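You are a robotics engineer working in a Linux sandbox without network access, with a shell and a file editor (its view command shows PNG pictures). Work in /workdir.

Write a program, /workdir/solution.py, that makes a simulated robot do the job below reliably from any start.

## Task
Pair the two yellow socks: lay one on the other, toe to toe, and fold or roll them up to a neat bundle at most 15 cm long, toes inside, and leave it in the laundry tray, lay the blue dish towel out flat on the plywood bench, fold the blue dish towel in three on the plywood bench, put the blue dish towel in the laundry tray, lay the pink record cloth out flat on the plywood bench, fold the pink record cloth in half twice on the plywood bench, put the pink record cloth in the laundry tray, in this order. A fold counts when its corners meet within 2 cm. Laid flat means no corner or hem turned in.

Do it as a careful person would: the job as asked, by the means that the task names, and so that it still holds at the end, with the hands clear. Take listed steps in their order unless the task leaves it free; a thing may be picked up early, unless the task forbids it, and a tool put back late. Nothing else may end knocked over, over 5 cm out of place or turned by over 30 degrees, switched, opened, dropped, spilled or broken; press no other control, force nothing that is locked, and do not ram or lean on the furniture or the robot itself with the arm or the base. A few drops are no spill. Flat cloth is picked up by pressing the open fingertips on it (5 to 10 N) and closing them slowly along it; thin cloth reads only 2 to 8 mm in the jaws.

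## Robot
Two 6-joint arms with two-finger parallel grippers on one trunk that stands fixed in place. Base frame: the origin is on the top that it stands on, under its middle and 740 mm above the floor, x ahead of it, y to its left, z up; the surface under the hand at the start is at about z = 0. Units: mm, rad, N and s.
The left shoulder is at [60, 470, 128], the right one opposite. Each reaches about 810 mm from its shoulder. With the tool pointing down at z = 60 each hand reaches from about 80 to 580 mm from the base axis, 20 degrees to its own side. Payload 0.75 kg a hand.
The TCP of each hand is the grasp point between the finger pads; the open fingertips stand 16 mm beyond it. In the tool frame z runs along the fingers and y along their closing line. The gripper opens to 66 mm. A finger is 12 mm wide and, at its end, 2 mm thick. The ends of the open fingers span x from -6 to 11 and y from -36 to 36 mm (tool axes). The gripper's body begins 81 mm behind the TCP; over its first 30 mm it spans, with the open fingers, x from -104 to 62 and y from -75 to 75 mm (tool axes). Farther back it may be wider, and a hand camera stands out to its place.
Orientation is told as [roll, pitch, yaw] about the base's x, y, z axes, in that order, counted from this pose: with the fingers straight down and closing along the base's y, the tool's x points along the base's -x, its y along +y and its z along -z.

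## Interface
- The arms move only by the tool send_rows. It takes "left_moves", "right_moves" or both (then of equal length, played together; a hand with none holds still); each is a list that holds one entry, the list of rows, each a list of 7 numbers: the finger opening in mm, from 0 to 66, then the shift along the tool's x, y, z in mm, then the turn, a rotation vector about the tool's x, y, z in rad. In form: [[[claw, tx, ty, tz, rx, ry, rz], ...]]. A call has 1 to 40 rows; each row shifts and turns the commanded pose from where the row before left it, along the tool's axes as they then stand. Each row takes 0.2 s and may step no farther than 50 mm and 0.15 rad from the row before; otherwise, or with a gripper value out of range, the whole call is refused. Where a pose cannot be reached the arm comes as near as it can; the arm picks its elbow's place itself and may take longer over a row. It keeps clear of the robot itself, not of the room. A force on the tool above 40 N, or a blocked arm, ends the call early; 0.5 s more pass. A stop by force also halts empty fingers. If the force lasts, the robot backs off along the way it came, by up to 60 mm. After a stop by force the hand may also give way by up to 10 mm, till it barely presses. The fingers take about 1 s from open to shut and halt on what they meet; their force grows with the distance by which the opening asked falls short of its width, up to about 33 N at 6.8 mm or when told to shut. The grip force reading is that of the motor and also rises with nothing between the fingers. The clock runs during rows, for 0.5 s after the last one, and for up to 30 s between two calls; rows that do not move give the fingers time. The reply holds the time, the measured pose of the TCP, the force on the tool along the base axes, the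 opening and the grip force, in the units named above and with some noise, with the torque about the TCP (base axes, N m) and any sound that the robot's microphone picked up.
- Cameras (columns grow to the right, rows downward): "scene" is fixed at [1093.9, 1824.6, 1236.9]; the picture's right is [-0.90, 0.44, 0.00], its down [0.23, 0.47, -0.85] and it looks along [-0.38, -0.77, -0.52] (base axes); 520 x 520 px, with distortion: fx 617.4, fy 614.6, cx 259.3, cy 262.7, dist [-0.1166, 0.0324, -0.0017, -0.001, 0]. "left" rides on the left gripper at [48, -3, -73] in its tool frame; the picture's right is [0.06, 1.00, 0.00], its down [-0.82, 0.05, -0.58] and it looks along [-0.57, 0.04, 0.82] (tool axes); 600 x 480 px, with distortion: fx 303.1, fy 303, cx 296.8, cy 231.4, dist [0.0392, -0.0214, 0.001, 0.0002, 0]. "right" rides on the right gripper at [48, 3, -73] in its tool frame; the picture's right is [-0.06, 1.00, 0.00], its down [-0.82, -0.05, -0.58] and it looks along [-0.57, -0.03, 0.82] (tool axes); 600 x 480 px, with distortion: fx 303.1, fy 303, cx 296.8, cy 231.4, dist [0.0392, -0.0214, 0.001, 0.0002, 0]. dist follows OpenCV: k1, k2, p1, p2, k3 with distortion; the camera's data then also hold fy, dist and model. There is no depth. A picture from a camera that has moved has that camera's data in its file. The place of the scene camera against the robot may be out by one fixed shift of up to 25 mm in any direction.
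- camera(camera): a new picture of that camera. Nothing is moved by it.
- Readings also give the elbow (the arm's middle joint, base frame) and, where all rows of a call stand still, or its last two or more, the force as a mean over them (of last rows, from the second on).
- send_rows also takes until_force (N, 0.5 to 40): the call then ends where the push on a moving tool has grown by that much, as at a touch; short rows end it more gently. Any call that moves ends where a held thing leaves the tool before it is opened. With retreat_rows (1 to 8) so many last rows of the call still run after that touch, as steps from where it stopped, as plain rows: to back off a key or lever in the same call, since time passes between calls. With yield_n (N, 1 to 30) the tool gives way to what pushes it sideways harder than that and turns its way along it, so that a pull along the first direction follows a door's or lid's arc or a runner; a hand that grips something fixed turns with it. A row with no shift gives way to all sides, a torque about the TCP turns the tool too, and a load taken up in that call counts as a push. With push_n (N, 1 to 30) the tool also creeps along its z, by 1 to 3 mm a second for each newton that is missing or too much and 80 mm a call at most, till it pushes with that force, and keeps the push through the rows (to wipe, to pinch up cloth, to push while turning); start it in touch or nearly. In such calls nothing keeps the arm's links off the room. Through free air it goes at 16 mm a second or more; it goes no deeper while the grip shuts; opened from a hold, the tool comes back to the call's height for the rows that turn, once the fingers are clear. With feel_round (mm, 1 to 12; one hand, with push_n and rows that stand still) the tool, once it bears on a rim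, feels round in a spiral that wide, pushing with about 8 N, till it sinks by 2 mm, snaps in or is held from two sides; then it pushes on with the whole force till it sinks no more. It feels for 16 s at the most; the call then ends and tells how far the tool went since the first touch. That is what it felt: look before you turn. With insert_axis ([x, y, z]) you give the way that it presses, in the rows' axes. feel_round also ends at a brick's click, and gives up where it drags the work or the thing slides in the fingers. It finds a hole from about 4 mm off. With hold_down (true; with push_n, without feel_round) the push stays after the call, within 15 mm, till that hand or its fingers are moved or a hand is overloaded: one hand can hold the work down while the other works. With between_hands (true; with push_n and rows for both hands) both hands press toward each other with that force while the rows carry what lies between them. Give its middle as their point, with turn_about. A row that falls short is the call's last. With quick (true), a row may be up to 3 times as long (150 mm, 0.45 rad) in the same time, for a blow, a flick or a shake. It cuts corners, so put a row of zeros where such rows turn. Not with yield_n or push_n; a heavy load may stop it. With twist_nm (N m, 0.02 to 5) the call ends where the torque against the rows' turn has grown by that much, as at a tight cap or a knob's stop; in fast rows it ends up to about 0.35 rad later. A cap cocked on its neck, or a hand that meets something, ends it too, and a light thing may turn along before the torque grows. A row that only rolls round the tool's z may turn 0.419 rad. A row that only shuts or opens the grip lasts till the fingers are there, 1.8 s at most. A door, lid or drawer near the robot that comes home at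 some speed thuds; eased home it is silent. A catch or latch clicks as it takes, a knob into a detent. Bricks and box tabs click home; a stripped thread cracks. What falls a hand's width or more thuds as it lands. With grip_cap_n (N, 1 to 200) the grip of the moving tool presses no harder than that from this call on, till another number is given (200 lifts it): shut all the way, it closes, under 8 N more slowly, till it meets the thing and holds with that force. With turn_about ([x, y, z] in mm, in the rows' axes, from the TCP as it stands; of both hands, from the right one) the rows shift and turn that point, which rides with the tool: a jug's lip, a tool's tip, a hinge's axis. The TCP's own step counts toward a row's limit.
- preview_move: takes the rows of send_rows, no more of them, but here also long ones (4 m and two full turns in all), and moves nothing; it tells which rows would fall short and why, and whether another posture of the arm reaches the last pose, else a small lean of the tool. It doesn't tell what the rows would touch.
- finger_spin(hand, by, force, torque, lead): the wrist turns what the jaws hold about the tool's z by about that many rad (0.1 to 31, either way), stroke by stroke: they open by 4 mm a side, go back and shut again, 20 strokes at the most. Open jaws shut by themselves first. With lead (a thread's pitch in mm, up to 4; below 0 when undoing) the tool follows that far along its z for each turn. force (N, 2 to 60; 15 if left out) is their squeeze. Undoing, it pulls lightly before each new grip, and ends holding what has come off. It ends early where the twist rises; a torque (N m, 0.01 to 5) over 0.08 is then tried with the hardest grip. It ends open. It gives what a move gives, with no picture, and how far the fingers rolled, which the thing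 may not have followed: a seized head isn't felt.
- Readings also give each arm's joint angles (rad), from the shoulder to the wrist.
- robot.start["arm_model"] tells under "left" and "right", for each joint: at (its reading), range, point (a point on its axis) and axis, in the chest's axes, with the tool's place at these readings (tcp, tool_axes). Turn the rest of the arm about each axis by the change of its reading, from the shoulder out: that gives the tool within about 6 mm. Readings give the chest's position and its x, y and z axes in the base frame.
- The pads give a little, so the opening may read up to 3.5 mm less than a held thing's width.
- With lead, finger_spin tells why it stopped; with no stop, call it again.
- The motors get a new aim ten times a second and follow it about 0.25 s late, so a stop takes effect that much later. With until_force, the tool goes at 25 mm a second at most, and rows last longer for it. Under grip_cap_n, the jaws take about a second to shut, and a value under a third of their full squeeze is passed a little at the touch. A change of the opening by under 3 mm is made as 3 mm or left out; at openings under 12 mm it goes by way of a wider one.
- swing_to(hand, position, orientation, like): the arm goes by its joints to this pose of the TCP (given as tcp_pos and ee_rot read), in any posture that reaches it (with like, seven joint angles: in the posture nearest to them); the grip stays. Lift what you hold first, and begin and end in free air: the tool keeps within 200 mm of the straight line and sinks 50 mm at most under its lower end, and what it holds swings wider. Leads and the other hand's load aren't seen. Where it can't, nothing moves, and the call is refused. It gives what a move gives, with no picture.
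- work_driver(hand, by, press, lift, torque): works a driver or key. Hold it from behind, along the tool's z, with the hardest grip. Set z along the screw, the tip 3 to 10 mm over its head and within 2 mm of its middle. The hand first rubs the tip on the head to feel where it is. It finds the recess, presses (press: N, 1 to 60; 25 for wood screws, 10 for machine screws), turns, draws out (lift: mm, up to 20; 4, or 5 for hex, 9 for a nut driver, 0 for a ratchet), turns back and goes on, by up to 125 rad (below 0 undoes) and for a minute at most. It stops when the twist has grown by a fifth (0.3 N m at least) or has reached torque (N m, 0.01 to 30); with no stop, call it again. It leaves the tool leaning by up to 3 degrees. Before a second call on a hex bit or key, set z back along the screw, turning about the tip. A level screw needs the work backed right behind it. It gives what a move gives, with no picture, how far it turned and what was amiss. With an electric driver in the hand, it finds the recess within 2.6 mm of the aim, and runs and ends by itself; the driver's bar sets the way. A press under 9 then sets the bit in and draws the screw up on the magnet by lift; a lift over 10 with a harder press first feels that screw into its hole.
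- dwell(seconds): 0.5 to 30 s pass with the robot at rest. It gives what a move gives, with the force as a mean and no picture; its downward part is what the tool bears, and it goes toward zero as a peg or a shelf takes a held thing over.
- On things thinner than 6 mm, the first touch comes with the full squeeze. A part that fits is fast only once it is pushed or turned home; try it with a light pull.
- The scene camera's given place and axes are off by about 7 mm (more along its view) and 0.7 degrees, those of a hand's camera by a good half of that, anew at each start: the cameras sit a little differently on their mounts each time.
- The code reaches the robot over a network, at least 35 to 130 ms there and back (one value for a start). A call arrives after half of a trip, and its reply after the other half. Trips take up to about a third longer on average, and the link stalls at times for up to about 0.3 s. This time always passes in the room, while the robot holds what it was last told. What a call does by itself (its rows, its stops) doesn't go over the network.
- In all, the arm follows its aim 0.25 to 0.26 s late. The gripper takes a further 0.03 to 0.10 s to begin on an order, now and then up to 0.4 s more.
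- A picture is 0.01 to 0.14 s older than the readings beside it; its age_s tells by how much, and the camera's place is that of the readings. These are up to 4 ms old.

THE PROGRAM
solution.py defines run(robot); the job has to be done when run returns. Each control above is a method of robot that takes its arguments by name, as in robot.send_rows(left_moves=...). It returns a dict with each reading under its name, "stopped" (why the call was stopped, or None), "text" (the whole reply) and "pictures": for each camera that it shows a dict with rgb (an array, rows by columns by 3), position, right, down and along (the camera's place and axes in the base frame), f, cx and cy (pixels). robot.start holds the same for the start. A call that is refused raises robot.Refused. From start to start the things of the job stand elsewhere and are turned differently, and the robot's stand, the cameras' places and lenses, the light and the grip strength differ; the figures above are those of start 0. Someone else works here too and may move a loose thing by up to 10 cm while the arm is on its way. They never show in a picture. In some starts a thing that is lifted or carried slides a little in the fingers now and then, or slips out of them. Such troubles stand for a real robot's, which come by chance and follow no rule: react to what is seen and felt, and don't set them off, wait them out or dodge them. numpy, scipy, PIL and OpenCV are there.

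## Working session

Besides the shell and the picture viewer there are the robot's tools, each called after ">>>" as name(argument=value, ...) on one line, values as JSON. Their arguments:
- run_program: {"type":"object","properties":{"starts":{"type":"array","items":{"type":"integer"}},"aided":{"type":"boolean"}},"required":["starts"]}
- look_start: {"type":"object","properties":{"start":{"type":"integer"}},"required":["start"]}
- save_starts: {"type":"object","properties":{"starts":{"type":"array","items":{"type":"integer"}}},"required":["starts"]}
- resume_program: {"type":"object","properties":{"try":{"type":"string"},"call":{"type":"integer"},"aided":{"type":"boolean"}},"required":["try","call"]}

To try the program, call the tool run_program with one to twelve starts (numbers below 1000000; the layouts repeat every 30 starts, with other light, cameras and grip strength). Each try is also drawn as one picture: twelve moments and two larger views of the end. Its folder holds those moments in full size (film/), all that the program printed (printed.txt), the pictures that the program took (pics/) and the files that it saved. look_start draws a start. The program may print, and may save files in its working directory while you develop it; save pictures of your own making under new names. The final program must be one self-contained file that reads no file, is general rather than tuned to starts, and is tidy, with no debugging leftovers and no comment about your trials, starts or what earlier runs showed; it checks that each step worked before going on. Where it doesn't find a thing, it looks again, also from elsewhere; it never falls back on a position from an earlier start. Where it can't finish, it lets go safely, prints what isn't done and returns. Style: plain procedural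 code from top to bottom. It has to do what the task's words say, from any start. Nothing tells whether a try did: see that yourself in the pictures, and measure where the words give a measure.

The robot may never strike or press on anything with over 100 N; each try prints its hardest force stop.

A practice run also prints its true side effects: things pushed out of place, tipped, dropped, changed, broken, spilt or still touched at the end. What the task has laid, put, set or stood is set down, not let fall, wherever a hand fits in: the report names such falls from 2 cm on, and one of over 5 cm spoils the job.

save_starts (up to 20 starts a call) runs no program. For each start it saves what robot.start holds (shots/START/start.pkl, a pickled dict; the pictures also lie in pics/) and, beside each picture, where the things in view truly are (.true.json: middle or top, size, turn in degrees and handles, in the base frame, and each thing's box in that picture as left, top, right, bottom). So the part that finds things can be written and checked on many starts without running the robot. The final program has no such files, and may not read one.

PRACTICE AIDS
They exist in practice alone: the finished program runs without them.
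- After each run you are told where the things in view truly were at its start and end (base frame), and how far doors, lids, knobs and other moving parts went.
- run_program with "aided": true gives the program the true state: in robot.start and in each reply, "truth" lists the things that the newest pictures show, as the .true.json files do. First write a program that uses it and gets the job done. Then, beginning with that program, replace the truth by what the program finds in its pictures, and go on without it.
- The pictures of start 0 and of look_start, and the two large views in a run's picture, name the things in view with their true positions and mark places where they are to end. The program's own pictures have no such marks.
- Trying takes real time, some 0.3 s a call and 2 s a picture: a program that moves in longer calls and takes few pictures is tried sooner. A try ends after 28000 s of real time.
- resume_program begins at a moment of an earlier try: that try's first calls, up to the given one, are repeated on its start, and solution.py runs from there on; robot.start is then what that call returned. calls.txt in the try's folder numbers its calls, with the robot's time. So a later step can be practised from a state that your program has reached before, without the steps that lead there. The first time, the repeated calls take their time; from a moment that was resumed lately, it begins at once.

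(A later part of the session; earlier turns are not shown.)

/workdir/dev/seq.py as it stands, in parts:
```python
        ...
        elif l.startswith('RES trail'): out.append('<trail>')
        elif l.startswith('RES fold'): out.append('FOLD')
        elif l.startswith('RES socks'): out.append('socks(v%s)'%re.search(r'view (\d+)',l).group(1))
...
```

>>> run_program(starts=[39,42,33,30,40,48,34,38,52,55,46,57], aided=true)

```text
start 39: the program ran to its end; ended at 541 s after 456 calls; force stops 0; side effects: wash cloth is still touched; picture: runs/023_start39/film.png
truly, at the start (base frame, mm): wash tray top [444.0, 451.0, 4.0], turned 97.0 degrees; yellow sock middle [315.0, 40.0, 3.0], its own corners (two of the hem, then the upper outer ends) [[404.0, -123.0, 6.0], [235.0, 13.0, 2.0], [280.0, 232.0, 2.0], [353.0, 213.0, 6.0]], the middle of its top edge [333.0, 16.0, 2.0], 100% lying open; yellow sock middle [212.0, 234.0, 14.0], its own corners (two of the hem, then the upper outer ends) [[172.0, 271.0, 8.0], [256.0, 197.0, 1.0], [283.0, 239.0, 2.0], [257.0, 182.0, 13.0]], the middle of its top edge [178.0, 231.0, 22.0], 38% lying open; blue dish towel middle [578.0, -303.0, 24.0], its own corners [[550.0, -447.0, 1.0], [510.0, -336.0, 1.0], [518.0, -180.0, 1.0], [544.0, -315.0, 45.0]], 21% lying open; plywood bench top [310.0, 50.0, 0.0], turned 90.0 degrees; pink record cloth middle [341.0, -262.0, 16.0], its own corners [[390.0, -341.0, 1.0], [353.0, -278.0, 1.0], [363.0, -149.0, 1.0], [358.0, -271.0, 32.0]], 26% lying open; laundry tray middle [444.0, 451.0, 18.0], turned 97.0 degrees; teal mailer left inner wall middle [300.0, -428.0, -168.0], turned to 0.0 degrees (shut 90.0, open 0.0)
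truly, at the end (base frame, mm): wash tray top [444.0, 451.0, 4.0], turned 97.0 degrees; yellow sock middle [535.0, 526.0, 24.0], its own corners (two of the hem, then the upper outer ends) [[544.0, 508.0, 24.0], [489.0, 513.0, 50.0], [481.0, 605.0, 11.0], [546.0, 619.0, 14.0]], the middle of its top edge [576.0, 539.0, 55.0], 39% lying open; yellow sock middle [525.0, 521.0, 24.0], its own corners (two of the hem, then the upper outer ends) [[523.0, 525.0, 30.0], [471.0, 520.0, 40.0], [488.0, 596.0, 18.0], [551.0, 603.0, 21.0]], the middle of its top edge [560.0, 520.0, 46.0], 35% lying open; blue dish towel middle [384.0, 441.0, 8.0], its own corners [[489.0, 339.0, 10.0], [390.0, 566.0, 27.0], [278.0, 550.0, 16.0], [369.0, 303.0, 17.0]], 34% lying open; plywood bench top [310.0, 50.0, 0.0], turned 90.0 degrees; pink record cloth middle [375.0, -102.0, 9.0], its own corners [[280.0, -48.0, 1.0], [335.0, -45.0, 0.0], [405.0, -216.0, 1.0], [373.0, -169.0, 12.0]], 35% lying open; laundry tray middle [444.0, 451.0, 18.0], turned 97.0 degrees
truly, parts that move: teal mailer left inner wall turns from 90 (shut) to 0 (open) degrees: 0 at the start, 0 to 0 on the way, 0 at the end
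crashed, see log

start 42: the program ran to its end; ended at 541 s after 479 calls; force stops 0; side effects: wash sock1 is still touched; wash sock2 is still touched; picture: runs/023_start42/film.png
truly, at the start (base frame, mm): wash tray top [473.0, 428.0, 4.0], turned 81.0 degrees; yellow sock middle [315.0, 44.0, 3.0], its own corners (two of the hem, then the upper outer ends) [[406.0, -118.0, 6.0], [236.0, 15.0, 2.0], [277.0, 235.0, 3.0], [350.0, 216.0, 6.0]], the middle of its top edge [334.0, 20.0, 2.0], 100% lying open; yellow sock middle [190.0, 164.0, 14.0], its own corners (two of the hem, then the upper outer ends) [[139.0, 182.0, 8.0], [245.0, 149.0, 1.0], [253.0, 198.0, 2.0], [253.0, 135.0, 13.0]], the middle of its top edge [161.0, 148.0, 22.0], 38% lying open; blue dish towel middle [588.0, -308.0, 20.0], its own corners [[504.0, -436.0, 1.0], [505.0, -330.0, 1.0], [524.0, -198.0, 1.0], [713.0, -245.0, 1.0]], 26% lying open; plywood bench top [310.0, 50.0, 0.0], turned 90.0 degrees; pink record cloth middle [371.0, -327.0, 19.0], its own corners [[425.0, -409.0, 1.0], [389.0, -344.0, 1.0], [380.0, -206.0, 1.0], [395.0, -341.0, 47.0]], 25% lying open; laundry tray middle [473.0, 428.0, 18.0], turned 81.0 degrees; teal mailer left inner wall middle [300.0, -428.0, -168.0], turned to 0.0 degrees (shut 90.0, open 0.0); teal mailer left front ear middle [381.0, -353.0, -168.0], turned to -0.0 degrees (shut 90.0, open 0.0); teal mailer left wall top middle [300.0, -396.0, -168.0], turned to 0.0 degrees (shut 90.0, open 0.0); teal mailer left outer wall middle [300.0, -363.0, -168.0], turned to -0.0 degrees (shut 90.0, open 0.0); teal mailer left back ear middle [219.0, -353.0, -168.0], turned to 0.0 degrees (shut 90.0, open 0.0); teal mailer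 front wall middle [382.0, -250.0, -168.0], turned to 0.0 degrees (shut 90.0, open 0.0); teal mailer middle [300.0, -250.0, -168.0], turned 90.0 degrees
truly, at the end (base frame, mm): wash tray top [473.0, 428.0, 4.0], turned 81.0 degrees; yellow sock middle [370.0, -29.0, 21.0], its own corners (two of the hem, then the upper outer ends) [[378.0, -37.0, 21.0], [309.0, -44.0, 8.0], [363.0, -30.0, 51.0], [393.0, -28.0, 51.0]], the middle of its top edge [397.0, -73.0, 6.0], 33% lying open; yellow sock middle [381.0, -31.0, 24.0], its own corners (two of the hem, then the upper outer ends) [[348.0, -50.0, 23.0], [383.0, -52.0, 4.0], [352.0, -30.0, 70.0], [400.0, -51.0, 76.0]], the middle of its top edge [407.0, -57.0, 21.0], 23% lying open; blue dish towel middle [588.0, -308.0, 20.0], its own corners [[504.0, -436.0, 1.0], [505.0, -330.0, 1.0], [524.0, -198.0, 1.0], [713.0, -245.0, 1.0]], 26% lying open; plywood bench top [310.0, 50.0, 0.0], turned 90.0 degrees; pink record cloth middle [296.0, -428.0, 18.0], its own corners [[360.0, -469.0, 1.0], [345.0, -426.0, 1.0], [326.0, -427.0, 1.0], [295.0, -437.0, 54.0]], 21% lying open; teal mailer front wall middle [382.0, -250.0, -168.0], turned to 0.0 degrees (shut 90.0, open 0.0); teal mailer middle [300.0, -250.0, -168.0], turned 90.0 degrees; teal mailer back wall middle [218.0, -250.0, -168.0], turned to -0.0 degrees (shut 90.0, open 0.0); teal mailer left front ear middle [381.0, -353.0, -168.0], turned to -0.0 degrees (shut 90.0, open 0.0); teal mailer lid middle [138.0, -250.0, -168.0], turned to -0.0 degrees (shut 90.0, open 0.0); teal mailer left outer wall middle [300.0, -363.0, -168.0], turned to -0.0 degrees (shut 90.0, open 0.0); teal mailer left back ear middle [219.0, -353.0, -168.0], turned to 0.0 degrees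 (shut 90.0, open 0.0); teal mailer left wall top middle [300.0, -396.0, -168.0], turned to 0.0 degrees (shut 90.0, open 0.0); teal mailer tuck flap middle [61.0, -250.0, -168.0], turned to -0.0 degrees (shut 90.0, open 0.0); teal mailer left inner wall middle [300.0, -428.0, -168.0], turned to 0.0 degrees (shut 90.0, open 0.0)
truly, parts that move: teal mailer left inner wall turns from 90 (shut) to 0 (open) degrees: 0 at the start, 0 to 0 on the way, 0 at the end; teal mailer left front ear turns from 90 (shut) to 0 (open) degrees: -0 at the start, -0 to -0 on the way, -0 at the end; teal mailer left wall top turns from 90 (shut) to 0 (open) degrees: 0 at the start, 0 to 0 on the way, 0 at the end; teal mailer left outer wall turns from 90 (shut) to 0 (open) degrees: -0 at the start, -0 to -0 on the way, -0 at the end; teal mailer left back ear turns from 90 (shut) to 0 (open) degrees: 0 at the start, 0 to 0 on the way, 0 at the end; teal mailer front wall turns from 90 (shut) to 0 (open) degrees: 0 at the start, 0 to 0 on the way, 0 at the end; teal mailer back wall turns from 90 (shut) to 0 (open) degrees: -0 at the start, -0 to -0 on the way, -0 at the end; teal mailer lid turns from 90 (shut) to 0 (open) degrees: -0 at the start, -0 to -0 on the way, -0 at the end
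crashed, see log

start 33: the program ran to its end; ended at 541 s after 441 calls; force stops 0; side effects: none; picture: runs/023_start33/film.png
truly, at the start (base frame, mm): wash tray top [482.0, 432.0, 4.0], turned 89.0 degrees; yellow sock middle [574.0, 20.0, 3.0], its own corners (two of the hem, then the upper outer ends) [[475.0, 176.0, 6.0], [652.0, 54.0, 2.0], [625.0, -168.0, 3.0], [550.0, -154.0, 6.0]], the middle of its top edge [554.0, 43.0, 2.0], 100% lying open; yellow sock middle [196.0, 193.0, 14.0], its own corners (two of the hem, then the upper outer ends) [[148.0, 222.0, 7.0], [247.0, 167.0, 1.0], [264.0, 214.0, 2.0], [251.0, 152.0, 13.0]], the middle of its top edge [164.0, 183.0, 22.0], 38% lying open; blue dish towel middle [578.0, -303.0, 24.0], its own corners [[550.0, -447.0, 1.0], [510.0, -336.0, 1.0], [518.0, -180.0, 1.0], [544.0, -315.0, 45.0]], 21% lying open; plywood bench top [310.0, 50.0, 0.0], turned 90.0 degrees; pink record cloth middle [342.0, -282.0, 15.0], its own corners [[399.0, -364.0, 1.0], [377.0, -295.0, 1.0], [386.0, -165.0, 1.0], [351.0, -285.0, 37.0]], 32% lying open; laundry tray middle [482.0, 432.0, 18.0], turned 89.0 degrees
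truly, at the end (base frame, mm): wash tray top [482.0, 432.0, 4.0], turned 89.0 degrees; yellow sock middle [409.0, 76.0, 5.0], its own corners (two of the hem, then the upper outer ends) [[448.0, 165.0, 11.0], [346.0, 104.0, 1.0], [394.0, -103.0, 11.0], [446.0, -81.0, 5.0]], the middle of its top edge [428.0, 115.0, 2.0], 77% lying open; yellow sock middle [178.0, 80.0, 10.0], its own corners (two of the hem, then the upper outer ends) [[180.0, 245.0, 5.0], [239.0, 73.0, 3.0], [158.0, -81.0, 4.0], [135.0, -83.0, 6.0]], the middle of its top edge [166.0, 114.0, 10.0], 66% lying open; blue dish towel middle [578.0, -303.0, 24.0], its own corners [[550.0, -447.0, 1.0], [510.0, -336.0, 1.0], [518.0, -180.0, 1.0], [544.0, -315.0, 45.0]], 21% lying open; plywood bench top [310.0, 50.0, 0.0], turned 90.0 degrees; pink record cloth middle [287.0, -424.0, 20.0], its own corners [[375.0, -406.0, 1.0], [355.0, -421.0, 12.0], [232.0, -353.0, 1.0], [247.0, -374.0, 22.0]], 23% lying open
crashed, see log

start 30: the program ran to its end; ended at 541 s after 445 calls; force stops 0; side effects: none; picture: runs/023_start30/film.png
truly, at the start (base frame, mm): wash tray top [488.0, 440.0, 4.0], turned 85.0 degrees; yellow sock middle [526.0, 7.0, 3.0], its own corners (two of the hem, then the upper outer ends) [[625.0, -149.0, 7.0], [449.0, -27.0, 2.0], [474.0, 195.0, 3.0], [548.0, 182.0, 6.0]], the middle of its top edge [546.0, -15.0, 3.0], 100% lying open; yellow sock middle [224.0, 130.0, 14.0], its own corners (two of the hem, then the upper outer ends) [[176.0, 158.0, 8.0], [275.0, 104.0, 1.0], [292.0, 151.0, 2.0], [279.0, 89.0, 13.0]], the middle of its top edge [192.0, 120.0, 22.0], 37% lying open; blue dish towel middle [578.0, -303.0, 24.0], its own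 corners [[550.0, -447.0, 1.0], [510.0, -336.0, 1.0], [518.0, -180.0, 1.0], [544.0, -315.0, 45.0]], 21% lying open; plywood bench top [310.0, 50.0, 0.0], turned 90.0 degrees; pink record cloth middle [371.0, -283.0, 16.0], its own corners [[416.0, -369.0, 1.0], [390.0, -295.0, 1.0], [405.0, -178.0, 1.0], [388.0, -298.0, 36.0]], 28% lying open; laundry tray middle [488.0, 440.0, 18.0], turned 85.0 degrees
truly, at the end (base frame, mm): wash tray top [488.0, 440.0, 4.0], turned 85.0 degrees; yellow sock middle [384.0, -47.0, 6.0], its own corners (two of the hem, then the upper outer ends) [[353.0, -195.0, 4.0], [374.0, -90.0, 2.0], [326.0, 119.0, 2.0], [383.0, 128.0, 10.0]], the middle of its top edge [406.0, -64.0, 1.0], 84% lying open; yellow sock middle [169.0, 127.0, 8.0], its own corners (two of the hem, then the upper outer ends) [[186.0, 47.0, 19.0], [184.0, 238.0, 5.0], [202.0, 33.0, 5.0], [187.0, 62.0, 2.0]], the middle of its top edge [120.0, 174.0, 9.0], 49% lying open; blue dish towel middle [578.0, -303.0, 24.0], its own corners [[550.0, -447.0, 1.0], [510.0, -336.0, 1.0], [518.0, -180.0, 1.0], [544.0, -315.0, 45.0]], 21% lying open; plywood bench top [310.0, 50.0, 0.0], turned 90.0 degrees; pink record cloth middle [294.0, -429.0, 19.0], its own corners [[261.0, -451.0, 1.0], [375.0, -452.0, 11.0], [290.0, -443.0, 1.0], [309.0, -427.0, 47.0]], 17% lying open; laundry tray middle [488.0, 440.0, 18.0], turned 85.0 degrees
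truly, parts that move: teal mailer left inner wall turns from 90 (shut) to 0 (open) degrees: 0 at the start, 0 to 0 on the way, 0 at the end; teal mailer left wall top turns from 90 (shut) to 0 (open) degrees: 0 at the start, 0 to 0 on the way, 0 at the end; teal mailer left front ear turns from 90 (shut) to 0 (open) degrees: -0 at the start, -0 to -0 on the way, -0 at the end; teal mailer left outer wall turns from 90 (shut) to 0 (open) degrees: -0 at the start, -0 to -0 on the way, -0 at the end; teal mailer left back ear turns from 90 (shut) to 0 (open) degrees: 0 at the start, 0 to 0 on the way, 0 at the end; teal mailer left lid wing turns from 90 (shut) to 0 (open) degrees: 0 at the start, 0 to 0 on the way, 0 at the end
crashed, see log

start 40: the program ran to its end; ended at 544 s after 446 calls; force stops 0; side effects: none; picture: runs/023_start40/film.png
truly, at the start (base frame, mm): wash tray top [456.0, 435.0, 4.0], turned 86.0 degrees; yellow sock middle [525.0, 51.0, 3.0], its own corners (two of the hem, then the upper outer ends) [[597.0, -120.0, 6.0], [443.0, 31.0, 2.0], [507.0, 245.0, 3.0], [578.0, 218.0, 6.0]], the middle of its top edge [540.0, 25.0, 2.0], 100% lying open; yellow sock middle [237.0, 147.0, 14.0], its own corners (two of the hem, then the upper outer ends) [[184.0, 162.0, 8.0], [293.0, 135.0, 1.0], [298.0, 185.0, 2.0], [301.0, 122.0, 13.0]], the middle of its top edge [209.0, 130.0, 22.0], 38% lying open; blue dish towel middle [583.0, -313.0, 23.0], its own corners [[538.0, -447.0, 11.0], [513.0, -333.0, 1.0], [519.0, -211.0, 1.0], [560.0, -324.0, 29.0]], 22% lying open; plywood bench top [310.0, 50.0, 0.0], turned 90.0 degrees; pink record cloth middle [363.0, -304.0, 16.0], its own corners [[433.0, -381.0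, 1.0], [389.0, -321.0, 1.0], [408.0, -197.0, 1.0], [407.0, -308.0, 18.0]], 29% lying open; laundry tray middle [456.0, 435.0, 18.0], turned 86.0 degrees
truly, at the end (base frame, mm): wash tray top [457.0, 434.0, 4.0], turned 86.0 degrees; yellow sock middle [548.0, 518.0, 16.0], its own corners (two of the hem, then the upper outer ends) [[599.0, 520.0, 5.0], [518.0, 487.0, 17.0], [494.0, 519.0, 6.0], [549.0, 501.0, 6.0]], the middle of its top edge [565.0, 541.0, 14.0], 33% lying open; yellow sock middle [553.0, 520.0, 45.0], its own corners (two of the hem, then the upper outer ends) [[541.0, 531.0, 29.0], [576.0, 542.0, 18.0], [527.0, 557.0, 30.0], [585.0, 560.0, 18.0]], the middle of its top edge [546.0, 507.0, 32.0], 27% lying open; blue dish towel middle [306.0, 8.0, 10.0], its own corners [[202.0, -166.0, 1.0], [274.0, -61.0, 1.0], [405.0, 202.0, 36.0], [355.0, 1.0, 1.0]], 43% lying open; plywood bench top [310.0, 50.0, 0.0], turned 90.0 degrees; pink record cloth middle [298.0, -426.0, 18.0], its own corners [[348.0, -481.0, 1.0], [356.0, -413.0, 1.0], [338.0, -373.0, 1.0], [328.0, -444.0, 57.0]], 21% lying open; teal mailer back wall middle [218.0, -250.0, -168.0], turned to -0.0 degrees (shut 90.0, open 0.0); teal mailer middle [300.0, -250.0, -168.0], turned 90.0 degrees; teal mailer lid middle [138.0, -250.0, -168.0], turned to -0.0 degrees (shut 90.0, open 0.0); teal mailer front wall middle [382.0, -250.0, -168.0], turned to 0.0 degrees (shut 90.0, open 0.0); teal mailer tuck flap middle [61.0, -250.0, -168.0], turned to -0.0 degrees (shut 90.0, open 0.0); teal mailer left back ear middle [220.0, -353.0, -168.0], turned to 0.0 degrees (shut 90.0, open 0.0); teal mailer left lid wing middle [137.0, -343.0, -168.0], turned to 0.0 degrees (shut 90.0, open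 0.0); teal mailer left outer wall middle [300.0, -363.0, -168.0], turned to -0.0 degrees (shut 90.0, open 0.0); teal mailer left front ear middle [381.0, -353.0, -168.0], turned to -0.0 degrees (shut 90.0, open 0.0); teal mailer left wall top middle [300.0, -396.0, -168.0], turned to 0.0 degrees (shut 90.0, open 0.0)
truly, parts that move: teal mailer left wall top turns from 90 (shut) to 0 (open) degrees: 0 at the start, 0 to 0 on the way, 0 at the end; teal mailer left inner wall turns from 90 (shut) to 0 (open) degrees: 0 at the start, 0 to 0 on the way, 0 at the end; teal mailer left front ear turns from 90 (shut) to 0 (open) degrees: -0 at the start, -0 to -0 on the way, -0 at the end; teal mailer left outer wall turns from 90 (shut) to 0 (open) degrees: -0 at the start, -0 to -0 on the way, -0 at the end; teal mailer front wall turns from 90 (shut) to 0 (open) degrees: 0 at the start, 0 to 0 on the way, 0 at the end; teal mailer back wall turns from 90 (shut) to 0 (open) degrees: -0 at the start, -0 to -0 on the way, -0 at the end; teal mailer left back ear turns from 90 (shut) to 0 (open) degrees: 0 at the start, 0 to 0 on the way, 0 at the end; teal mailer lid turns from 90 (shut) to 0 (open) degrees: -0 at the start, -0 to -0 on the way, -0 at the end
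crashed, see log

start 48: the program ran to its end; ended at 445 s after 362 calls; force stops 0; side effects: none; picture: runs/023_start48/film.png
truly, at the start (base frame, mm): wash tray top [495.0, 410.0, 4.0], turned 98.0 degrees; yellow sock middle [526.0, 14.0, 3.0], its own corners (two of the hem, then the upper outer ends) [[632.0, -139.0, 6.0], [450.0, -22.0, 2.0], [470.0, 201.0, 3.0], [545.0, 189.0, 6.0]], the middle of its top edge [547.0, -8.0, 2.0], 100% lying open; yellow sock middle [196.0, 160.0, 14.0], its own corners (two of the hem, then the upper outer ends) [[147.0, 185.0, 7.0], [249.0, 138.0, 1.0], [263.0, 186.0, 2.0], [255.0, 123.0, 13.0]], the middle of its top edge [165.0, 148.0, 22.0], 38% lying open; blue dish towel middle [578.0, -303.0, 24.0], its own corners [[550.0, -447.0, 1.0], [510.0, -336.0, 1.0], [518.0, -179.0, 1.0], [544.0, -315.0, 45.0]], 21% lying open; plywood bench top [310.0, 50.0, 0.0], turned 90.0 degrees; pink record cloth middle [284.0, -282.0, 13.0], its own corners [[351.0, -362.0, 2.0], [325.0, -301.0, 1.0], [331.0, -169.0, 1.0], [152.0, -254.0, 1.0]], 41% lying open; laundry tray middle [495.0, 410.0, 18.0], turned 98.0 degrees
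truly, at the end (base frame, mm): wash tray top [495.0, 414.0, 4.0], turned 97.0 degrees; yellow sock middle [559.0, 511.0, 17.0], its own corners (two of the hem, then the upper outer ends) [[614.0, 508.0, 8.0], [529.0, 514.0, 32.0], [502.0, 485.0, 8.0], [548.0, 534.0, 6.0]], the middle of its top edge [585.0, 550.0, 12.0], 30% lying open; yellow sock middle [567.0, 523.0, 44.0], its own corners (two of the hem, then the upper outer ends) [[515.0, 496.0, 36.0], [603.0, 540.0, 14.0], [551.0, 541.0, 17.0], [614.0, 553.0, 5.0]], the middle of its top edge [565.0, 506.0, 37.0], 31% lying open; blue dish towel middle [418.0, 401.0, 8.0], its own corners [[496.0, 279.0, 22.0], [457.0, 544.0, 24.0], [348.0, 533.0, 5.0], [372.0, 265.0, 10.0]], 35% lying open; plywood bench top [310.0, 50.0, 0.0], turned 90.0 degrees; pink record cloth middle [586.0, 348.0, 8.0], its own corners [[641.0, 326.0, 13.0], [635.0, 275.0, 5.0], [664.0, 278.0, 9.0], [661.0, 315.0, 6.0]], 31% lying open; laundry tray middle [495.0, 414.0, 18.0], turned 97.0 degrees; teal mailer left inner wall middle [300.0, -428.0, -168.0], turned to 0.0 degrees (shut 90.0, open 0.0)
truly, parts that move: teal mailer left inner wall turns from 90 (shut) to 0 (open) degrees: 0 at the start, 0 to 0 on the way, 0 at the end

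start 34: the program ran to its end; ended at 540 s after 428 calls; force stops 0; side effects: none; picture: runs/023_start34/film.png
truly, at the start (base frame, mm): wash tray top [386.0, 456.0, 4.0], turned 91.0 degrees; yellow sock middle [575.0, 12.0, 3.0], its own corners (two of the hem, then the upper outer ends) [[501.0, -158.0, 6.0], [657.0, -9.0, 2.0], [594.0, 206.0, 2.0], [523.0, 180.0, 6.0]], the middle of its top edge [559.0, -14.0, 3.0], 100% lying open; yellow sock middle [182.0, 181.0, 14.0], its own corners (two of the hem, then the upper outer ends) [[131.0, 202.0, 7.0], [237.0, 165.0, 1.0], [246.0, 214.0, 2.0], [244.0, 151.0, 13.0]], the middle of its top edge [153.0, 166.0, 22.0], 39% lying open; blue dish towel middle [578.0, -303.0, 24.0], its own corners [[550.0, -447.0, 1.0], [510.0, -336.0, 1.0], [518.0, -180.0, 1.0], [544.0, -315.0, 45.0]], 21% lying open; plywood bench top [310.0, 50.0, 0.0], turned 90.0 degrees; pink record cloth middle [335.0, -289.0, 14.0], its own corners [[418.0, -360.0, 1.0], [374.0, -311.0, 1.0], [328.0, -147.0, 1.0], [316.0, -234.0, 29.0]], 32% lying open; laundry tray middle [386.0, 456.0, 18.0], turned 91.0 degrees; teal mailer left inner wall middle [300.0, -428.0, -168.0], turned to 0.0 degrees (shut 90.0, open 0.0); teal mailer left front ear middle [381.0, -353.0, -168.0], turned to -0.0 degrees (shut 90.0, open 0.0); teal mailer left outer wall middle [300.0, -363.0, -168.0], turned to -0.0 degrees (shut 90.0, open 0.0); teal mailer left back ear middle [219.0, -353.0, -168.0], turned to 0.0 degrees (shut 90.0, open 0.0)
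truly, at the end (base frame, mm): wash tray top [386.0, 456.0, 4.0], turned 91.0 degrees; yellow sock middle [449.0, 542.0, 16.0], its own corners (two of the hem, then the upper outer ends) [[423.0, 484.0, 8.0], [522.0, 551.0, 10.0], [433.0, 537.0, 5.0], [402.0, 505.0, 12.0]], the middle of its top edge [449.0, 520.0, 21.0], 35% lying open; yellow sock middle [471.0, 530.0, 40.0], its own corners (two of the hem, then the upper outer ends) [[444.0, 523.0, 35.0], [504.0, 566.0, 20.0], [455.0, 574.0, 30.0], [517.0, 573.0, 25.0]], the middle of its top edge [463.0, 518.0, 27.0], 30% lying open; blue dish towel middle [363.0, -8.0, 5.0], its own corners [[418.0, 133.0, 13.0], [426.0, -127.0, 15.0], [294.0, -138.0, 1.0], [301.0, 130.0, 16.0]], 34% lying open; plywood bench top [310.0, 50.0, 0.0], turned 90.0 degrees; pink record cloth middle [294.0, -429.0, 17.0], its own corners [[360.0, -486.0, 1.0], [341.0, -435.0, 1.0], [281.0, -423.0, 1.0], [232.0, -386.0, 1.0]], 23% lying open; teal mailer left front ear middle [381.0, -353.0, -168.0], turned to -0.0 degrees (shut 90.0, open 0.0); teal mailer left outer wall middle [300.0, -363.0, -168.0], turned to -0.0 degrees (shut 90.0, open 0.0); teal mailer left back ear middle [219.0, -353.0, -168.0], turned to 0.0 degrees (shut 90.0, open 0.0); laundry tray middle [386.0, 456.0, 18.0], turned 91.0 degrees; teal mailer left lid wing middle [137.0, -344.0, -168.0], turned to 0.0 degrees (shut 90.0, open 0.0); big orange button middle [365.0, -155.0, -297.0], turned 90.0 degrees; teal mailer left inner wall middle [300.0, -428.0, -168.0], turned to 0.0 degrees (shut 90.0, open 0.0); gear board middle [305.0, 180.0, -311.0], turned 90.0 degrees; big button board middle [300.0, -90.0, -315.0], turned 90.0 degrees; small white button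 middle [365.0, -275.0, -297.0], turned 90.0 degrees
truly, parts that move: teal mailer left inner wall turns from 90 (shut) to 0 (open) degrees: 0 at the start, 0 to 0 on the way, 0 at the end; teal mailer left front ear turns from 90 (shut) to 0 (open) degrees: -0 at the start, -0 to -0 on the way, -0 at the end; teal mailer left outer wall turns from 90 (shut) to 0 (open) degrees: -0 at the start, -0 to -0 on the way, -0 at the end; teal mailer left back ear turns from 90 (shut) to 0 (open) degrees: 0 at the start, 0 to 0 on the way, 0 at the end; teal mailer left lid wing turns from 90 (shut) to 0 (open) degrees: 0 at the start, 0 to 0 on the way, 0 at the end
crashed, see log

start 38: the program ran to its end; ended at 541 s after 442 calls; force stops 0; side effects: none; picture: runs/023_start38/film.png
truly, at the start (base frame, mm): wash tray top [498.0, 444.0, 4.0], turned 82.0 degrees; yellow sock middle [575.0, 54.0, 3.0], its own corners (two of the hem, then the upper outer ends) [[493.0, -112.0, 6.0], [656.0, 28.0, 2.0], [605.0, 247.0, 3.0], [533.0, 225.0, 6.0]], the middle of its top edge [558.0, 29.0, 2.0], 100% lying open; yellow sock middle [221.0, 157.0, 14.0], its own corners (two of the hem, then the upper outer ends) [[169.0, 176.0, 7.0], [277.0, 142.0, 1.0], [284.0, 191.0, 2.0], [284.0, 128.0, 13.0]], the middle of its top edge [192.0, 141.0, 22.0], 39% lying open; blue dish towel middle [583.0, -303.0, 19.0], its own corners [[546.0, -450.0, 1.0], [510.0, -330.0, 1.0], [512.0, -191.0, 1.0], [546.0, -299.0, 18.0]], 23% lying open; plywood bench top [310.0, 50.0, 0.0], turned 90.0 degrees; pink record cloth middle [355.0, -306.0, 18.0], its own corners [[434.0, -377.0, 1.0], [378.0, -320.0, 1.0], [396.0, -221.0, 1.0], [389.0, -297.0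, 25.0]], 26% lying open; laundry tray middle [498.0, 444.0, 18.0], turned 82.0 degrees; teal mailer left inner wall middle [300.0, -428.0, -168.0], turned to 0.0 degrees (shut 90.0, open 0.0); teal mailer left outer wall middle [300.0, -363.0, -168.0], turned to -0.0 degrees (shut 90.0, open 0.0)
truly, at the end (base frame, mm): wash tray top [498.0, 444.0, 4.0], turned 82.0 degrees; yellow sock middle [567.0, 509.0, 22.0], its own corners (two of the hem, then the upper outer ends) [[618.0, 471.0, 8.0], [612.0, 526.0, 6.0], [540.0, 530.0, 5.0], [519.0, 512.0, 7.0]], the middle of its top edge [559.0, 464.0, 40.0], 27% lying open; yellow sock middle [601.0, 532.0, 37.0], its own corners (two of the hem, then the upper outer ends) [[565.0, 494.0, 57.0], [619.0, 544.0, 5.0], [586.0, 557.0, 11.0], [622.0, 562.0, 6.0]], the middle of its top edge [600.0, 514.0, 39.0], 29% lying open; blue dish towel middle [447.0, -100.0, 3.0], its own corners [[518.0, 147.0, 16.0], [308.0, -4.0, 15.0], [529.0, -344.0, 1.0], [312.0, -194.0, 14.0]], 61% lying open; plywood bench top [310.0, 50.0, 0.0], turned 90.0 degrees; pink record cloth middle [291.0, -423.0, 18.0], its own corners [[338.0, -480.0, 1.0], [319.0, -438.0, 2.0], [369.0, -405.0, 13.0], [317.0, -424.0, 56.0]], 21% lying open; teal mailer left outer wall middle [300.0, -363.0, -168.0], turned to -0.0 degrees (shut 90.0, open 0.0); laundry tray middle [498.0, 444.0, 18.0], turned 82.0 degrees; teal mailer left inner wall middle [300.0, -428.0, -168.0], turned to 0.0 degrees (shut 90.0, open 0.0); small green button middle [365.0, -340.0, -297.0], turned 90.0 degrees; small white button middle [365.0, -275.0, -297.0], turned 90.0 degrees; stick parts board middle [300.0, -340.0, -308.0], turned 90.0 degrees
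truly, parts that move: teal mailer left inner wall turns from 90 (shut) to 0 (open) degrees: 0 at the start, 0 to 0 on the way, 0 at the end; teal mailer left outer wall turns from 90 (shut) to 0 (open) degrees: -0 at the start, -0 to -0 on the way, -0 at the end
crashed, see log

start 52: the program ran to its end; ended at 542 s after 424 calls; force stops 0; side effects: none; picture: runs/023_start52/film.png
truly, at the start (base frame, mm): wash tray top [435.0, 430.0, 4.0], turned 77.0 degrees; yellow sock middle [525.0, 22.0, 3.0], its own corners (two of the hem, then the upper outer ends) [[431.0, 181.0, 7.0], [603.0, 53.0, 2.0], [568.0, -168.0, 3.0], [494.0, -152.0, 6.0]], the middle of its top edge [505.0, 45.0, 2.0], 100% lying open; yellow sock middle [140.0, 174.0, 14.0], its own corners (two of the hem, then the upper outer ends) [[94.0, 205.0, 8.0], [189.0, 146.0, 1.0], [209.0, 192.0, 2.0], [193.0, 131.0, 13.0]], the middle of its top edge [107.0, 167.0, 22.0], 37% lying open; blue dish towel middle [528.0, -303.0, 24.0], its own corners [[500.0, -447.0, 1.0], [460.0, -336.0, 1.0], [468.0, -180.0, 1.0], [494.0, -315.0, 45.0]], 21% lying open; plywood bench top [260.0, 50.0, 0.0], turned 90.0 degrees; pink record cloth middle [315.0, -281.0, 19.0], its own corners [[367.0, -358.0, 1.0], [343.0, -295.0, 1.0], [357.0, -159.0, 1.0], [374.0, -300.0, 13.0]], 26% lying open; laundry tray middle [435.0, 430.0, 18.0], turned 77.0 degrees
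truly, at the end (base frame, mm): wash tray top [435.0, 430.0, 4.0], turned 77.0 degrees; yellow sock middle [527.0, 487.0, 18.0], its own corners (two of the hem, then the upper outer ends) [[486.0, 456.0, 10.0], [548.0, 532.0, 5.0], [570.0, 509.0, 5.0], [504.0, 479.0, 5.0]], the middle of its top edge [511.0, 479.0, 34.0], 32% lying open; yellow sock middle [538.0, 502.0, 43.0], its own corners (two of the hem, then the upper outer ends) [[489.0, 488.0, 28.0], [579.0, 525.0, 23.0], [542.0, 524.0, 28.0], [586.0, 541.0, 24.0]], the middle of its top edge [533.0, 473.0, 41.0], 32% lying open; blue dish towel middle [383.0, 6.0, 2.0], its own corners [[185.0, -138.0, 1.0], [180.0, 136.0, 5.0], [533.0, 142.0, 4.0], [537.0, -122.0, 26.0]], 92% lying open; plywood bench top [260.0, 50.0, 0.0], turned 90.0 degrees; pink record cloth middle [500.0, 347.0, 8.0], its own corners [[561.0, 301.0, 22.0], [557.0, 286.0, 6.0], [541.0, 278.0, 22.0], [550.0, 267.0, 10.0]], 28% lying open; laundry tray middle [435.0, 430.0, 18.0], turned 77.0 degrees
truly, parts that move: teal mailer left inner wall turns from 90 (shut) to 0 (open) degrees: 0 at the start, 0 to 0 on the way, 0 at the end
crashed, see log

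start 55: the program ran to its end; ended at 542 s after 432 calls; force stops 0; side effects: none; picture: runs/023_start55/film.png
truly, at the start (base frame, mm): wash tray top [431.0, 454.0, 4.0], turned 84.0 degrees; yellow sock middle [574.0, 12.0, 3.0], its own corners (two of the hem, then the upper outer ends) [[471.0, -141.0, 7.0], [650.0, -24.0, 2.0], [629.0, 199.0, 3.0], [555.0, 187.0, 6.0]], the middle of its top edge [553.0, -10.0, 2.0], 100% lying open; yellow sock middle [218.0, 205.0, 14.0], its own corners (two of the hem, then the upper outer ends) [[176.0, 241.0, 8.0], [264.0, 171.0, 1.0], [289.0, 214.0, 2.0], [266.0, 155.0, 13.0]], the middle of its top edge [185.0, 201.0, 22.0], 38% lying open; blue dish towel middle [578.0, -303.0, 24.0], its own corners [[550.0, -447.0, 1.0], [510.0, -336.0, 1.0], [518.0, -180.0, 1.0], [544.0, -315.0, 45.0]], 21% lying open; plywood bench top [310.0, 50.0, 0.0], turned 90.0 degrees; pink record cloth middle [333.0, -305.0, 16.0], its own corners [[415.0, -371.0, 1.0], [369.0, -303.0, 1.0], [332.0, -212.0, 1.0], [334.0, -292.0, 18.0]], 30% lying open; laundry tray middle [431.0, 454.0, 18.0], turned 84.0 degrees
truly, at the end (base frame, mm): wash tray top [431.0, 454.0, 4.0], turned 84.0 degrees; yellow sock middle [501.0, 541.0, 18.0], its own corners (two of the hem, then the upper outer ends) [[434.0, 510.0, 6.0], [565.0, 574.0, 5.0], [503.0, 537.0, 6.0], [486.0, 545.0, 5.0]], the middle of its top edge [502.0, 549.0, 39.0], 41% lying open; yellow sock middle [533.0, 528.0, 37.0], its own corners (two of the hem, then the upper outer ends) [[480.0, 506.0, 23.0], [577.0, 558.0, 20.0], [548.0, 573.0, 17.0], [600.0, 557.0, 24.0]], the middle of its top edge [517.0, 510.0, 34.0], 32% lying open; blue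 dish towel middle [377.0, 16.0, 2.0], its own corners [[174.0, -124.0, 4.0], [176.0, 142.0, 1.0], [579.0, 158.0, 5.0], [582.0, -105.0, 2.0]], 98% lying open; plywood bench top [310.0, 50.0, 0.0], turned 90.0 degrees; pink record cloth middle [508.0, 381.0, 10.0], its own corners [[460.0, 311.0, 5.0], [429.0, 314.0, 5.0], [430.0, 343.0, 6.0], [476.0, 322.0, 11.0]], 28% lying open; laundry tray middle [431.0, 454.0, 18.0], turned 84.0 degrees
truly, parts that move: teal mailer left inner wall turns from 90 (shut) to 0 (open) degrees: 0 at the start, 0 to 0 on the way, 0 at the end
crashed, see log

start 46: the program ran to its end; ended at 541 s after 422 calls; force stops 1, the hardest at 45 N; side effects: wash dish is still touched; picture: runs/023_start46/film.png
truly, at the start (base frame, mm): wash tray top [498.0, 415.0, 4.0], turned 84.0 degrees; yellow sock middle [364.0, 32.0, 3.0], its own corners (two of the hem, then the upper outer ends) [[268.0, -127.0, 6.0], [443.0, 0.0, 2.0], [410.0, 221.0, 3.0], [336.0, 206.0, 6.0]], the middle of its top edge [345.0, 9.0, 2.0], 100% lying open; yellow sock middle [199.0, 202.0, 14.0], its own corners (two of the hem, then the upper outer ends) [[144.0, 209.0, 8.0], [256.0, 199.0, 1.0], [253.0, 249.0, 2.0], [266.0, 187.0, 13.0]], the middle of its top edge [173.0, 180.0, 22.0], 38% lying open; blue dish towel middle [578.0, -303.0, 24.0], its own corners [[550.0, -447.0, 1.0], [510.0, -336.0, 1.0], [518.0, -180.0, 1.0], [544.0, -315.0, 45.0]], 21% lying open; plywood bench top [310.0, 50.0, 0.0], turned 90.0 degrees; pink record cloth middle [296.0, -242.0, 15.0], its own corners [[339.0, -341.0, 1.0], [327.0, -261.0, 1.0], [354.0, -147.0, 1.0], [307.0, -230.0, 23.0]], 33% lying open; laundry tray middle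 [498.0, 415.0, 18.0], turned 84.0 degrees
truly, at the end (base frame, mm): wash tray top [498.0, 415.0, 4.0], turned 84.0 degrees; yellow sock middle [585.0, 492.0, 18.0], its own corners (two of the hem, then the upper outer ends) [[588.0, 445.0, 11.0], [638.0, 520.0, 5.0], [567.0, 501.0, 5.0], [543.0, 454.0, 6.0]], the middle of its top edge [586.0, 456.0, 39.0], 33% lying open; yellow sock middle [596.0, 489.0, 49.0], its own corners (two of the hem, then the upper outer ends) [[572.0, 469.0, 34.0], [618.0, 516.0, 18.0], [572.0, 514.0, 31.0], [626.0, 529.0, 18.0]], the middle of its top edge [595.0, 475.0, 44.0], 26% lying open; blue dish towel middle [363.0, -103.0, 4.0], its own corners [[157.0, 19.0, 1.0], [415.0, 73.0, 1.0], [521.0, -294.0, 15.0], [341.0, -154.0, 2.0]], 56% lying open; plywood bench top [310.0, 50.0, 0.0], turned 90.0 degrees; pink record cloth middle [565.0, 352.0, 10.0], its own corners [[608.0, 265.0, 5.0], [604.0, 288.0, 20.0], [607.0, 285.0, 22.0], [620.0, 296.0, 17.0]], 28% lying open; laundry tray middle [498.0, 415.0, 18.0], turned 84.0 degrees
crashed, see log

start 57: the program ran to its end; ended at 540 s after 428 calls; force stops 0; side effects: none; picture: runs/023_start57/film.png
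truly, at the start (base frame, mm): wash tray top [448.0, 449.0, 4.0], turned 95.0 degrees; yellow sock middle [575.0, 59.0, 3.0], its own corners (two of the hem, then the upper outer ends) [[497.0, -109.0, 6.0], [657.0, 37.0, 2.0], [599.0, 253.0, 3.0], [527.0, 229.0, 6.0]], the middle of its top edge [559.0, 34.0, 2.0], 100% lying open; yellow sock middle [168.0, 214.0, 14.0], its own corners (two of the hem, then the upper outer ends) [[116.0, 233.0, 7.0], [224.0, 199.0, 1.0], [231.0, 248.0, 2.0], [231.0, 185.0, 13.0]], the middle of its top edge [139.0, 198.0, 22.0], 39% lying open; blue dish towel middle [578.0, -306.0, 26.0], its own corners [[551.0, -448.0, 1.0], [502.0, -323.0, 8.0], [533.0, -172.0, 1.0], [632.0, -308.0, 29.0]], 19% lying open; plywood bench top [310.0, 50.0, 0.0], turned 90.0 degrees; pink record cloth middle [342.0, -310.0, 13.0], its own corners [[441.0, -368.0, 1.0], [381.0, -304.0, 1.0], [336.0, -202.0, 1.0], [289.0, -309.0, 16.0]], 37% lying open; laundry tray middle [448.0, 449.0, 18.0], turned 95.0 degrees; teal mailer left inner wall middle [300.0, -428.0, -168.0], turned to 0.0 degrees (shut 90.0, open 0.0)
truly, at the end (base frame, mm): wash tray top [448.0, 449.0, 4.0], turned 95.0 degrees; yellow sock middle [500.0, 540.0, 20.0], its own corners (two of the hem, then the upper outer ends) [[511.0, 476.0, 7.0], [548.0, 588.0, 6.0], [483.0, 564.0, 6.0], [444.0, 541.0, 12.0]], the middle of its top edge [488.0, 544.0, 40.0], 34% lying open; yellow sock middle [524.0, 536.0, 43.0], its own corners (two of the hem, then the upper outer ends) [[493.0, 536.0, 46.0], [547.0, 570.0, 17.0], [497.0, 572.0, 44.0], [557.0, 583.0, 18.0]], the middle of its top edge [517.0, 531.0, 35.0], 27% lying open; blue dish towel middle [364.0, -22.0,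 1.0], its own corners [[576.0, -145.0, 9.0], [563.0, 123.0, 1.0], [153.0, 99.0, 1.0], [187.0, -161.0, 22.0]], 100% lying open; plywood bench top [310.0, 50.0, 0.0], turned 90.0 degrees; pink record cloth middle [522.0, 392.0, 11.0], its own corners [[463.0, 315.0, 7.0], [475.0, 317.0, 9.0], [475.0, 328.0, 8.0], [474.0, 342.0, 22.0]], 25% lying open; laundry tray middle [448.0, 449.0, 18.0], turned 95.0 degrees; teal mailer left inner wall middle [300.0, -428.0, -168.0], turned to 0.0 degrees (shut 90.0, open 0.0)
truly, parts that move: teal mailer left inner wall turns from 90 (shut) to 0 (open) degrees: 0 at the start, 0 to 0 on the way, 0 at the end
crashed, see log
```

```bash
cd /workdir/dev; sed -i "s/elif l.startswith('RES fold'): out.append('FOLD')/elif l.startswith('RES fold'): out.append('FOLD')\n        elif l.startswith('RES size'): out.append('size'+l[9:].split(' sides')[0].replace(' ','_'))/" seq.py; python seq.py 023
```

```text
start30 socks(v9) socks(v14) <trail> socks(v19) PAIRED socks(v26) <trail> socks(v30) PAIRED FOOT BUNDLE DOUBTED IN socks(v53) <trail> socks(v58) <trail> socks(v62) <trail> socks(v67) <trail> socks(v71) <trail> socks(v76) socks(v81) <trail> socks(v86) <trail> 

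start33 socks(v13) socks(v17) <trail> socks(v22) <trail> socks(v27) <trail> socks(v32) PAIRED socks(v38) <trail> socks(v42) <trail> socks(v46) <trail> socks(v50) socks(v55) <trail> socks(v60) PAIRED FOOT BUNDLE IN socks(v78) <trail> socks(v83) <trail> socks(v87) <trail> socks(v92) 

start34 0.21(v13) <trail> 0.48(v16) FORCE s160>232 <away 212> 0.72(v20) <away 366> 1.00(v24) {272,269,409,402 16.1} <away 241> 1.00(v28) {403,408,276,268 9.3} FOLD size[270.___281.96]_fill_0.98 FOLD size[137.08_281.09]_fill_0.99 size[147.94_295.18]_fill_0.79 0.31(v42) <trail> 0.33(v45) <trail> 0.43(v48) FORCE s329>377 <away 357> 0.63(v51) <away 365> 1.01(v55) {269,272,410,418 13.7} <away 242> 1.00(v60) {406,406,275,270 11.5} 1.00(v63) {404,409,273,272 8.5} MISS FOLD size[274.01_279.54]_fill_0.98 FOLD 

start38 0.24(v13) <trail> 0.55(v16) s446>480 <away 460> 0.60(v19) <away 238> 0.54(v24) FORCE s308>314 <away 308> 0.72(v28) <away 248> 0.56(v32) FORCE s180>235 <away 215> 0.91(v37) {416,382,239,273 30.1} 0.92(v41) {420,378,244,274 38.8} MISS FORCE s209>229 <away 209> 0.99(v46) {388,408,280,269 15.8} 0.98(v50) {386,404,280,268 14.1} <away 247> 1.00(v55) {404,415,275,266 10.1} FOLD size[272.04_279.76]_fill_0.93 FOLD size[138.11_281.45]_fill_0.99 size[190.85_323.88]_fill_0.73 0.40(v71) <trail> 0.47(v75) s430>464 <away 444> 

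start39 socks(v10) socks(v15) <trail> socks(v20) PAIRED FOOT DOUBTED BUNDLE BUNDLE IN DONE 177.6 0.22(v42) <trail> 0.54(v45) s425>459 <away 439> 0.64(v48) FORCE s153>242 <away 222> 0.95(v53) {399,369,281,267 26.0} 0.96(v57) {406,370,278,270 31.7} <away 244> 1.00(v62) {401,411,278,271 20.0} 1.01(v66) {405,412,278,272 18.0} <toward 243> 1.02(v70) {408,413,274,277 16.5} 1.02(v74) {412,411,274,276 13.1} FOLD size[274.23_278.7_]_fill_0.98 FOLD size[137.97_279.41]_fill_0.98 size[139.27_282.12]_fill_0.98 DONE 505.5 0.21(v91) <trail> 0.34(v94) <trail> 

start40 0.23(v8) <trail> 0.42(v11) s406>442 <away 422> 0.53(v14) <away 241> 0.58(v19) FORCE s328>354 <away 334> 0.97(v23) {277,266,402,391 13.3} 0.97(v26) {274,268,402,390 14.7} MISS MISS MISS 0.98(v29) {274,273,404,391 20.7} <away 242> 0.93(v34) {344,408,275,277 59.5} <away 244> 0.89(v39) {372,352,276,268 41.9} 0.91(v41) {415,328,277,284 82.4} <away 243> 1.00(v46) {413,404,275,270 10.8} FOLD size[273.93_278.4_]_fill_0.99 FOLD size[134.07_281.67]_fill_0.98 size[175.38_342.39]_fill_0.73 0.39(v61) <trail> 

start42 socks(v13) socks(v17) <trail> socks(v22) PAIRED FOOT BUNDLE IN socks(v44) <trail> DOUBTED socks(v49) <trail> socks(v55) <trail> socks(v59) <trail> socks(v63) socks(v68) <trail> socks(v73) <trail> socks(v78) <trail> socks(v82) <trail> socks(v87) <trail> socks(v92) PAIRED FOOT 

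start46 0.32(v3) <trail> 0.36(v6) <trail> 0.43(v10) FORCE s153>226 <away 206> 0.85(v14) FORCE s197>263 <toward 243> 0.40(v17) <toward 220> FORCE 0.58(v20) FORCE s180>226 <toward 206> 1.00(v23) {262,255,260,257 19.8} 0.98(v25) {262,256,258,249 16.1} MISS <toward 223> 0.99(v28) {257,265,249,262 16.5} 0.99(v30) {258,260,248,264 13.0} FOLD size[133.47_261.12]_fill_0.99 FOLD size[132.34_136.25]_fill_0.96 size[138.95_143.96]_fill_0.94 DONE 376.1 0.22(v47) <trail> 0.35(v51) <trail> 0.41(v55) <away 393> 0.63(v59) TRAVEL 0.62(v63) DOUBTED 0.63(v67) 0.62(v71) <trail> 

start48 0.22(v12) <trail> 0.39(v16) FORCE s321>354 <toward 334> 0.95(v20) {252,274,371,419 43.8} <away 246> 0.97(v25) {411,414,263,260 13.8} 0.97(v29) {410,414,263,260 10.8} FOLD size[275.44_276.58]_fill_0.96 FOLD size[137.27_273.68]_fill_0.98 size[138.52_286.83]_fill_0.98 DONE 278.6 0.19(v50) <trail> 0.55(v54) FORCE s161>208 <toward 188> 0.97(v57) {264,253,249,254 18.2} 0.98(v59) {264,257,251,254 11.6} FOLD size[141.55_261.71]_fill_0.95 FOLD size[140.6__148.92]_fill_0.93 size[150.2__151.09]_fill_0.97 DONE 444.8 

start52 0.25(v3) <trail> MISS 0.43(v6) s308>342 <away 322> 0.47(v9) <away 226> 0.81(v13) FORCE s189>209 <away 189> 0.96(v17) {253,263,232,262 25.8} 0.95(v20) {247,266,226,263 33.0} FORCE s196>222 <away 202> 0.65(v24) s137>320 <away 300> 0.33(v28) <trail> 0.44(v31) FORCE s189>235 <away 215> 0.92(v35) {230,256,253,251 22.7} 0.92(v38) {227,256,256,254 25.3} <toward 223> 1.03(v41) {254,267,258,265 9.4} FOLD size[133.05_271.94]_fill_0.96 FOLD size[140.56_140.59]_fill_0.97 size[140.12_143.3_]_fill_0.93 DONE 476.9 0.35(v60) <trail> 0.53(v64) FORCE s209>252 <away 232> 

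start55 0.28(v3) <trail> 0.44(v6) s199>317 <away 297> LOST 0.18(v9) <trail> 0.42(v12) FORCE s195>253 <toward 233> 0.71(v15) FORCE s199>210 <toward 199> 0.92(v18) {224,277,235,299 60.0} <away 216> 0.98(v22) {246,266,266,258 39.4} 0.98(v25) {247,267,265,259 39.2} <away 227> 1.02(v29) {249,272,265,254 18.4} 1.02(v32) {250,265,266,260 11.1} FOLD size[145.24_274.65]_fill_0.95 FOLD size[136.92_151.73]_fill_0.97 size[131.91_155.1_]_fill_0.97 DONE 369.9 0.21(v50) <trail> 0.40(v54) FORCE s321>373 <toward 353> 0.76(v58) <away 371> 0.79(v61) <away 365> 1.02(v65) {270,270,424,408 11.9} <away 241> 

start57 0.37(v4) <trail> 0.46(v7) FORCE s163>176 <away 163> 0.74(v11) FORCE s159>174 <away 159> 0.79(v14) FORCE s165>180 <away 165> 0.77(v18) FORCE s165>179 <away 165> 0.91(v21) {237,256,288,215 69.7} FORCE s188>201 <toward 188> 0.88(v24) {257,269,190,275 81.3} <away 233> 1.02(v28) {255,263,264,261 12.9} 1.02(v31) {255,264,263,262 11.0} FOLD size[131.54_274.03]_fill_0.99 FOLD size[136.52_136.88]_fill_0.98 size[132.99_142.07]_fill_0.94 DONE 374.2 0.20(v49) <trail> 0.41(v52) FORCE s138>200 <toward 180> 0.89(v55) {415,334,253,296 76.9} <toward 242> 1.03(v59) {410,413,281,274 18.8} 1.03(v62) {412,413,283,270 23.5} <away 250> 1.02(v66) {405,408,278,277 20.2} 
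```

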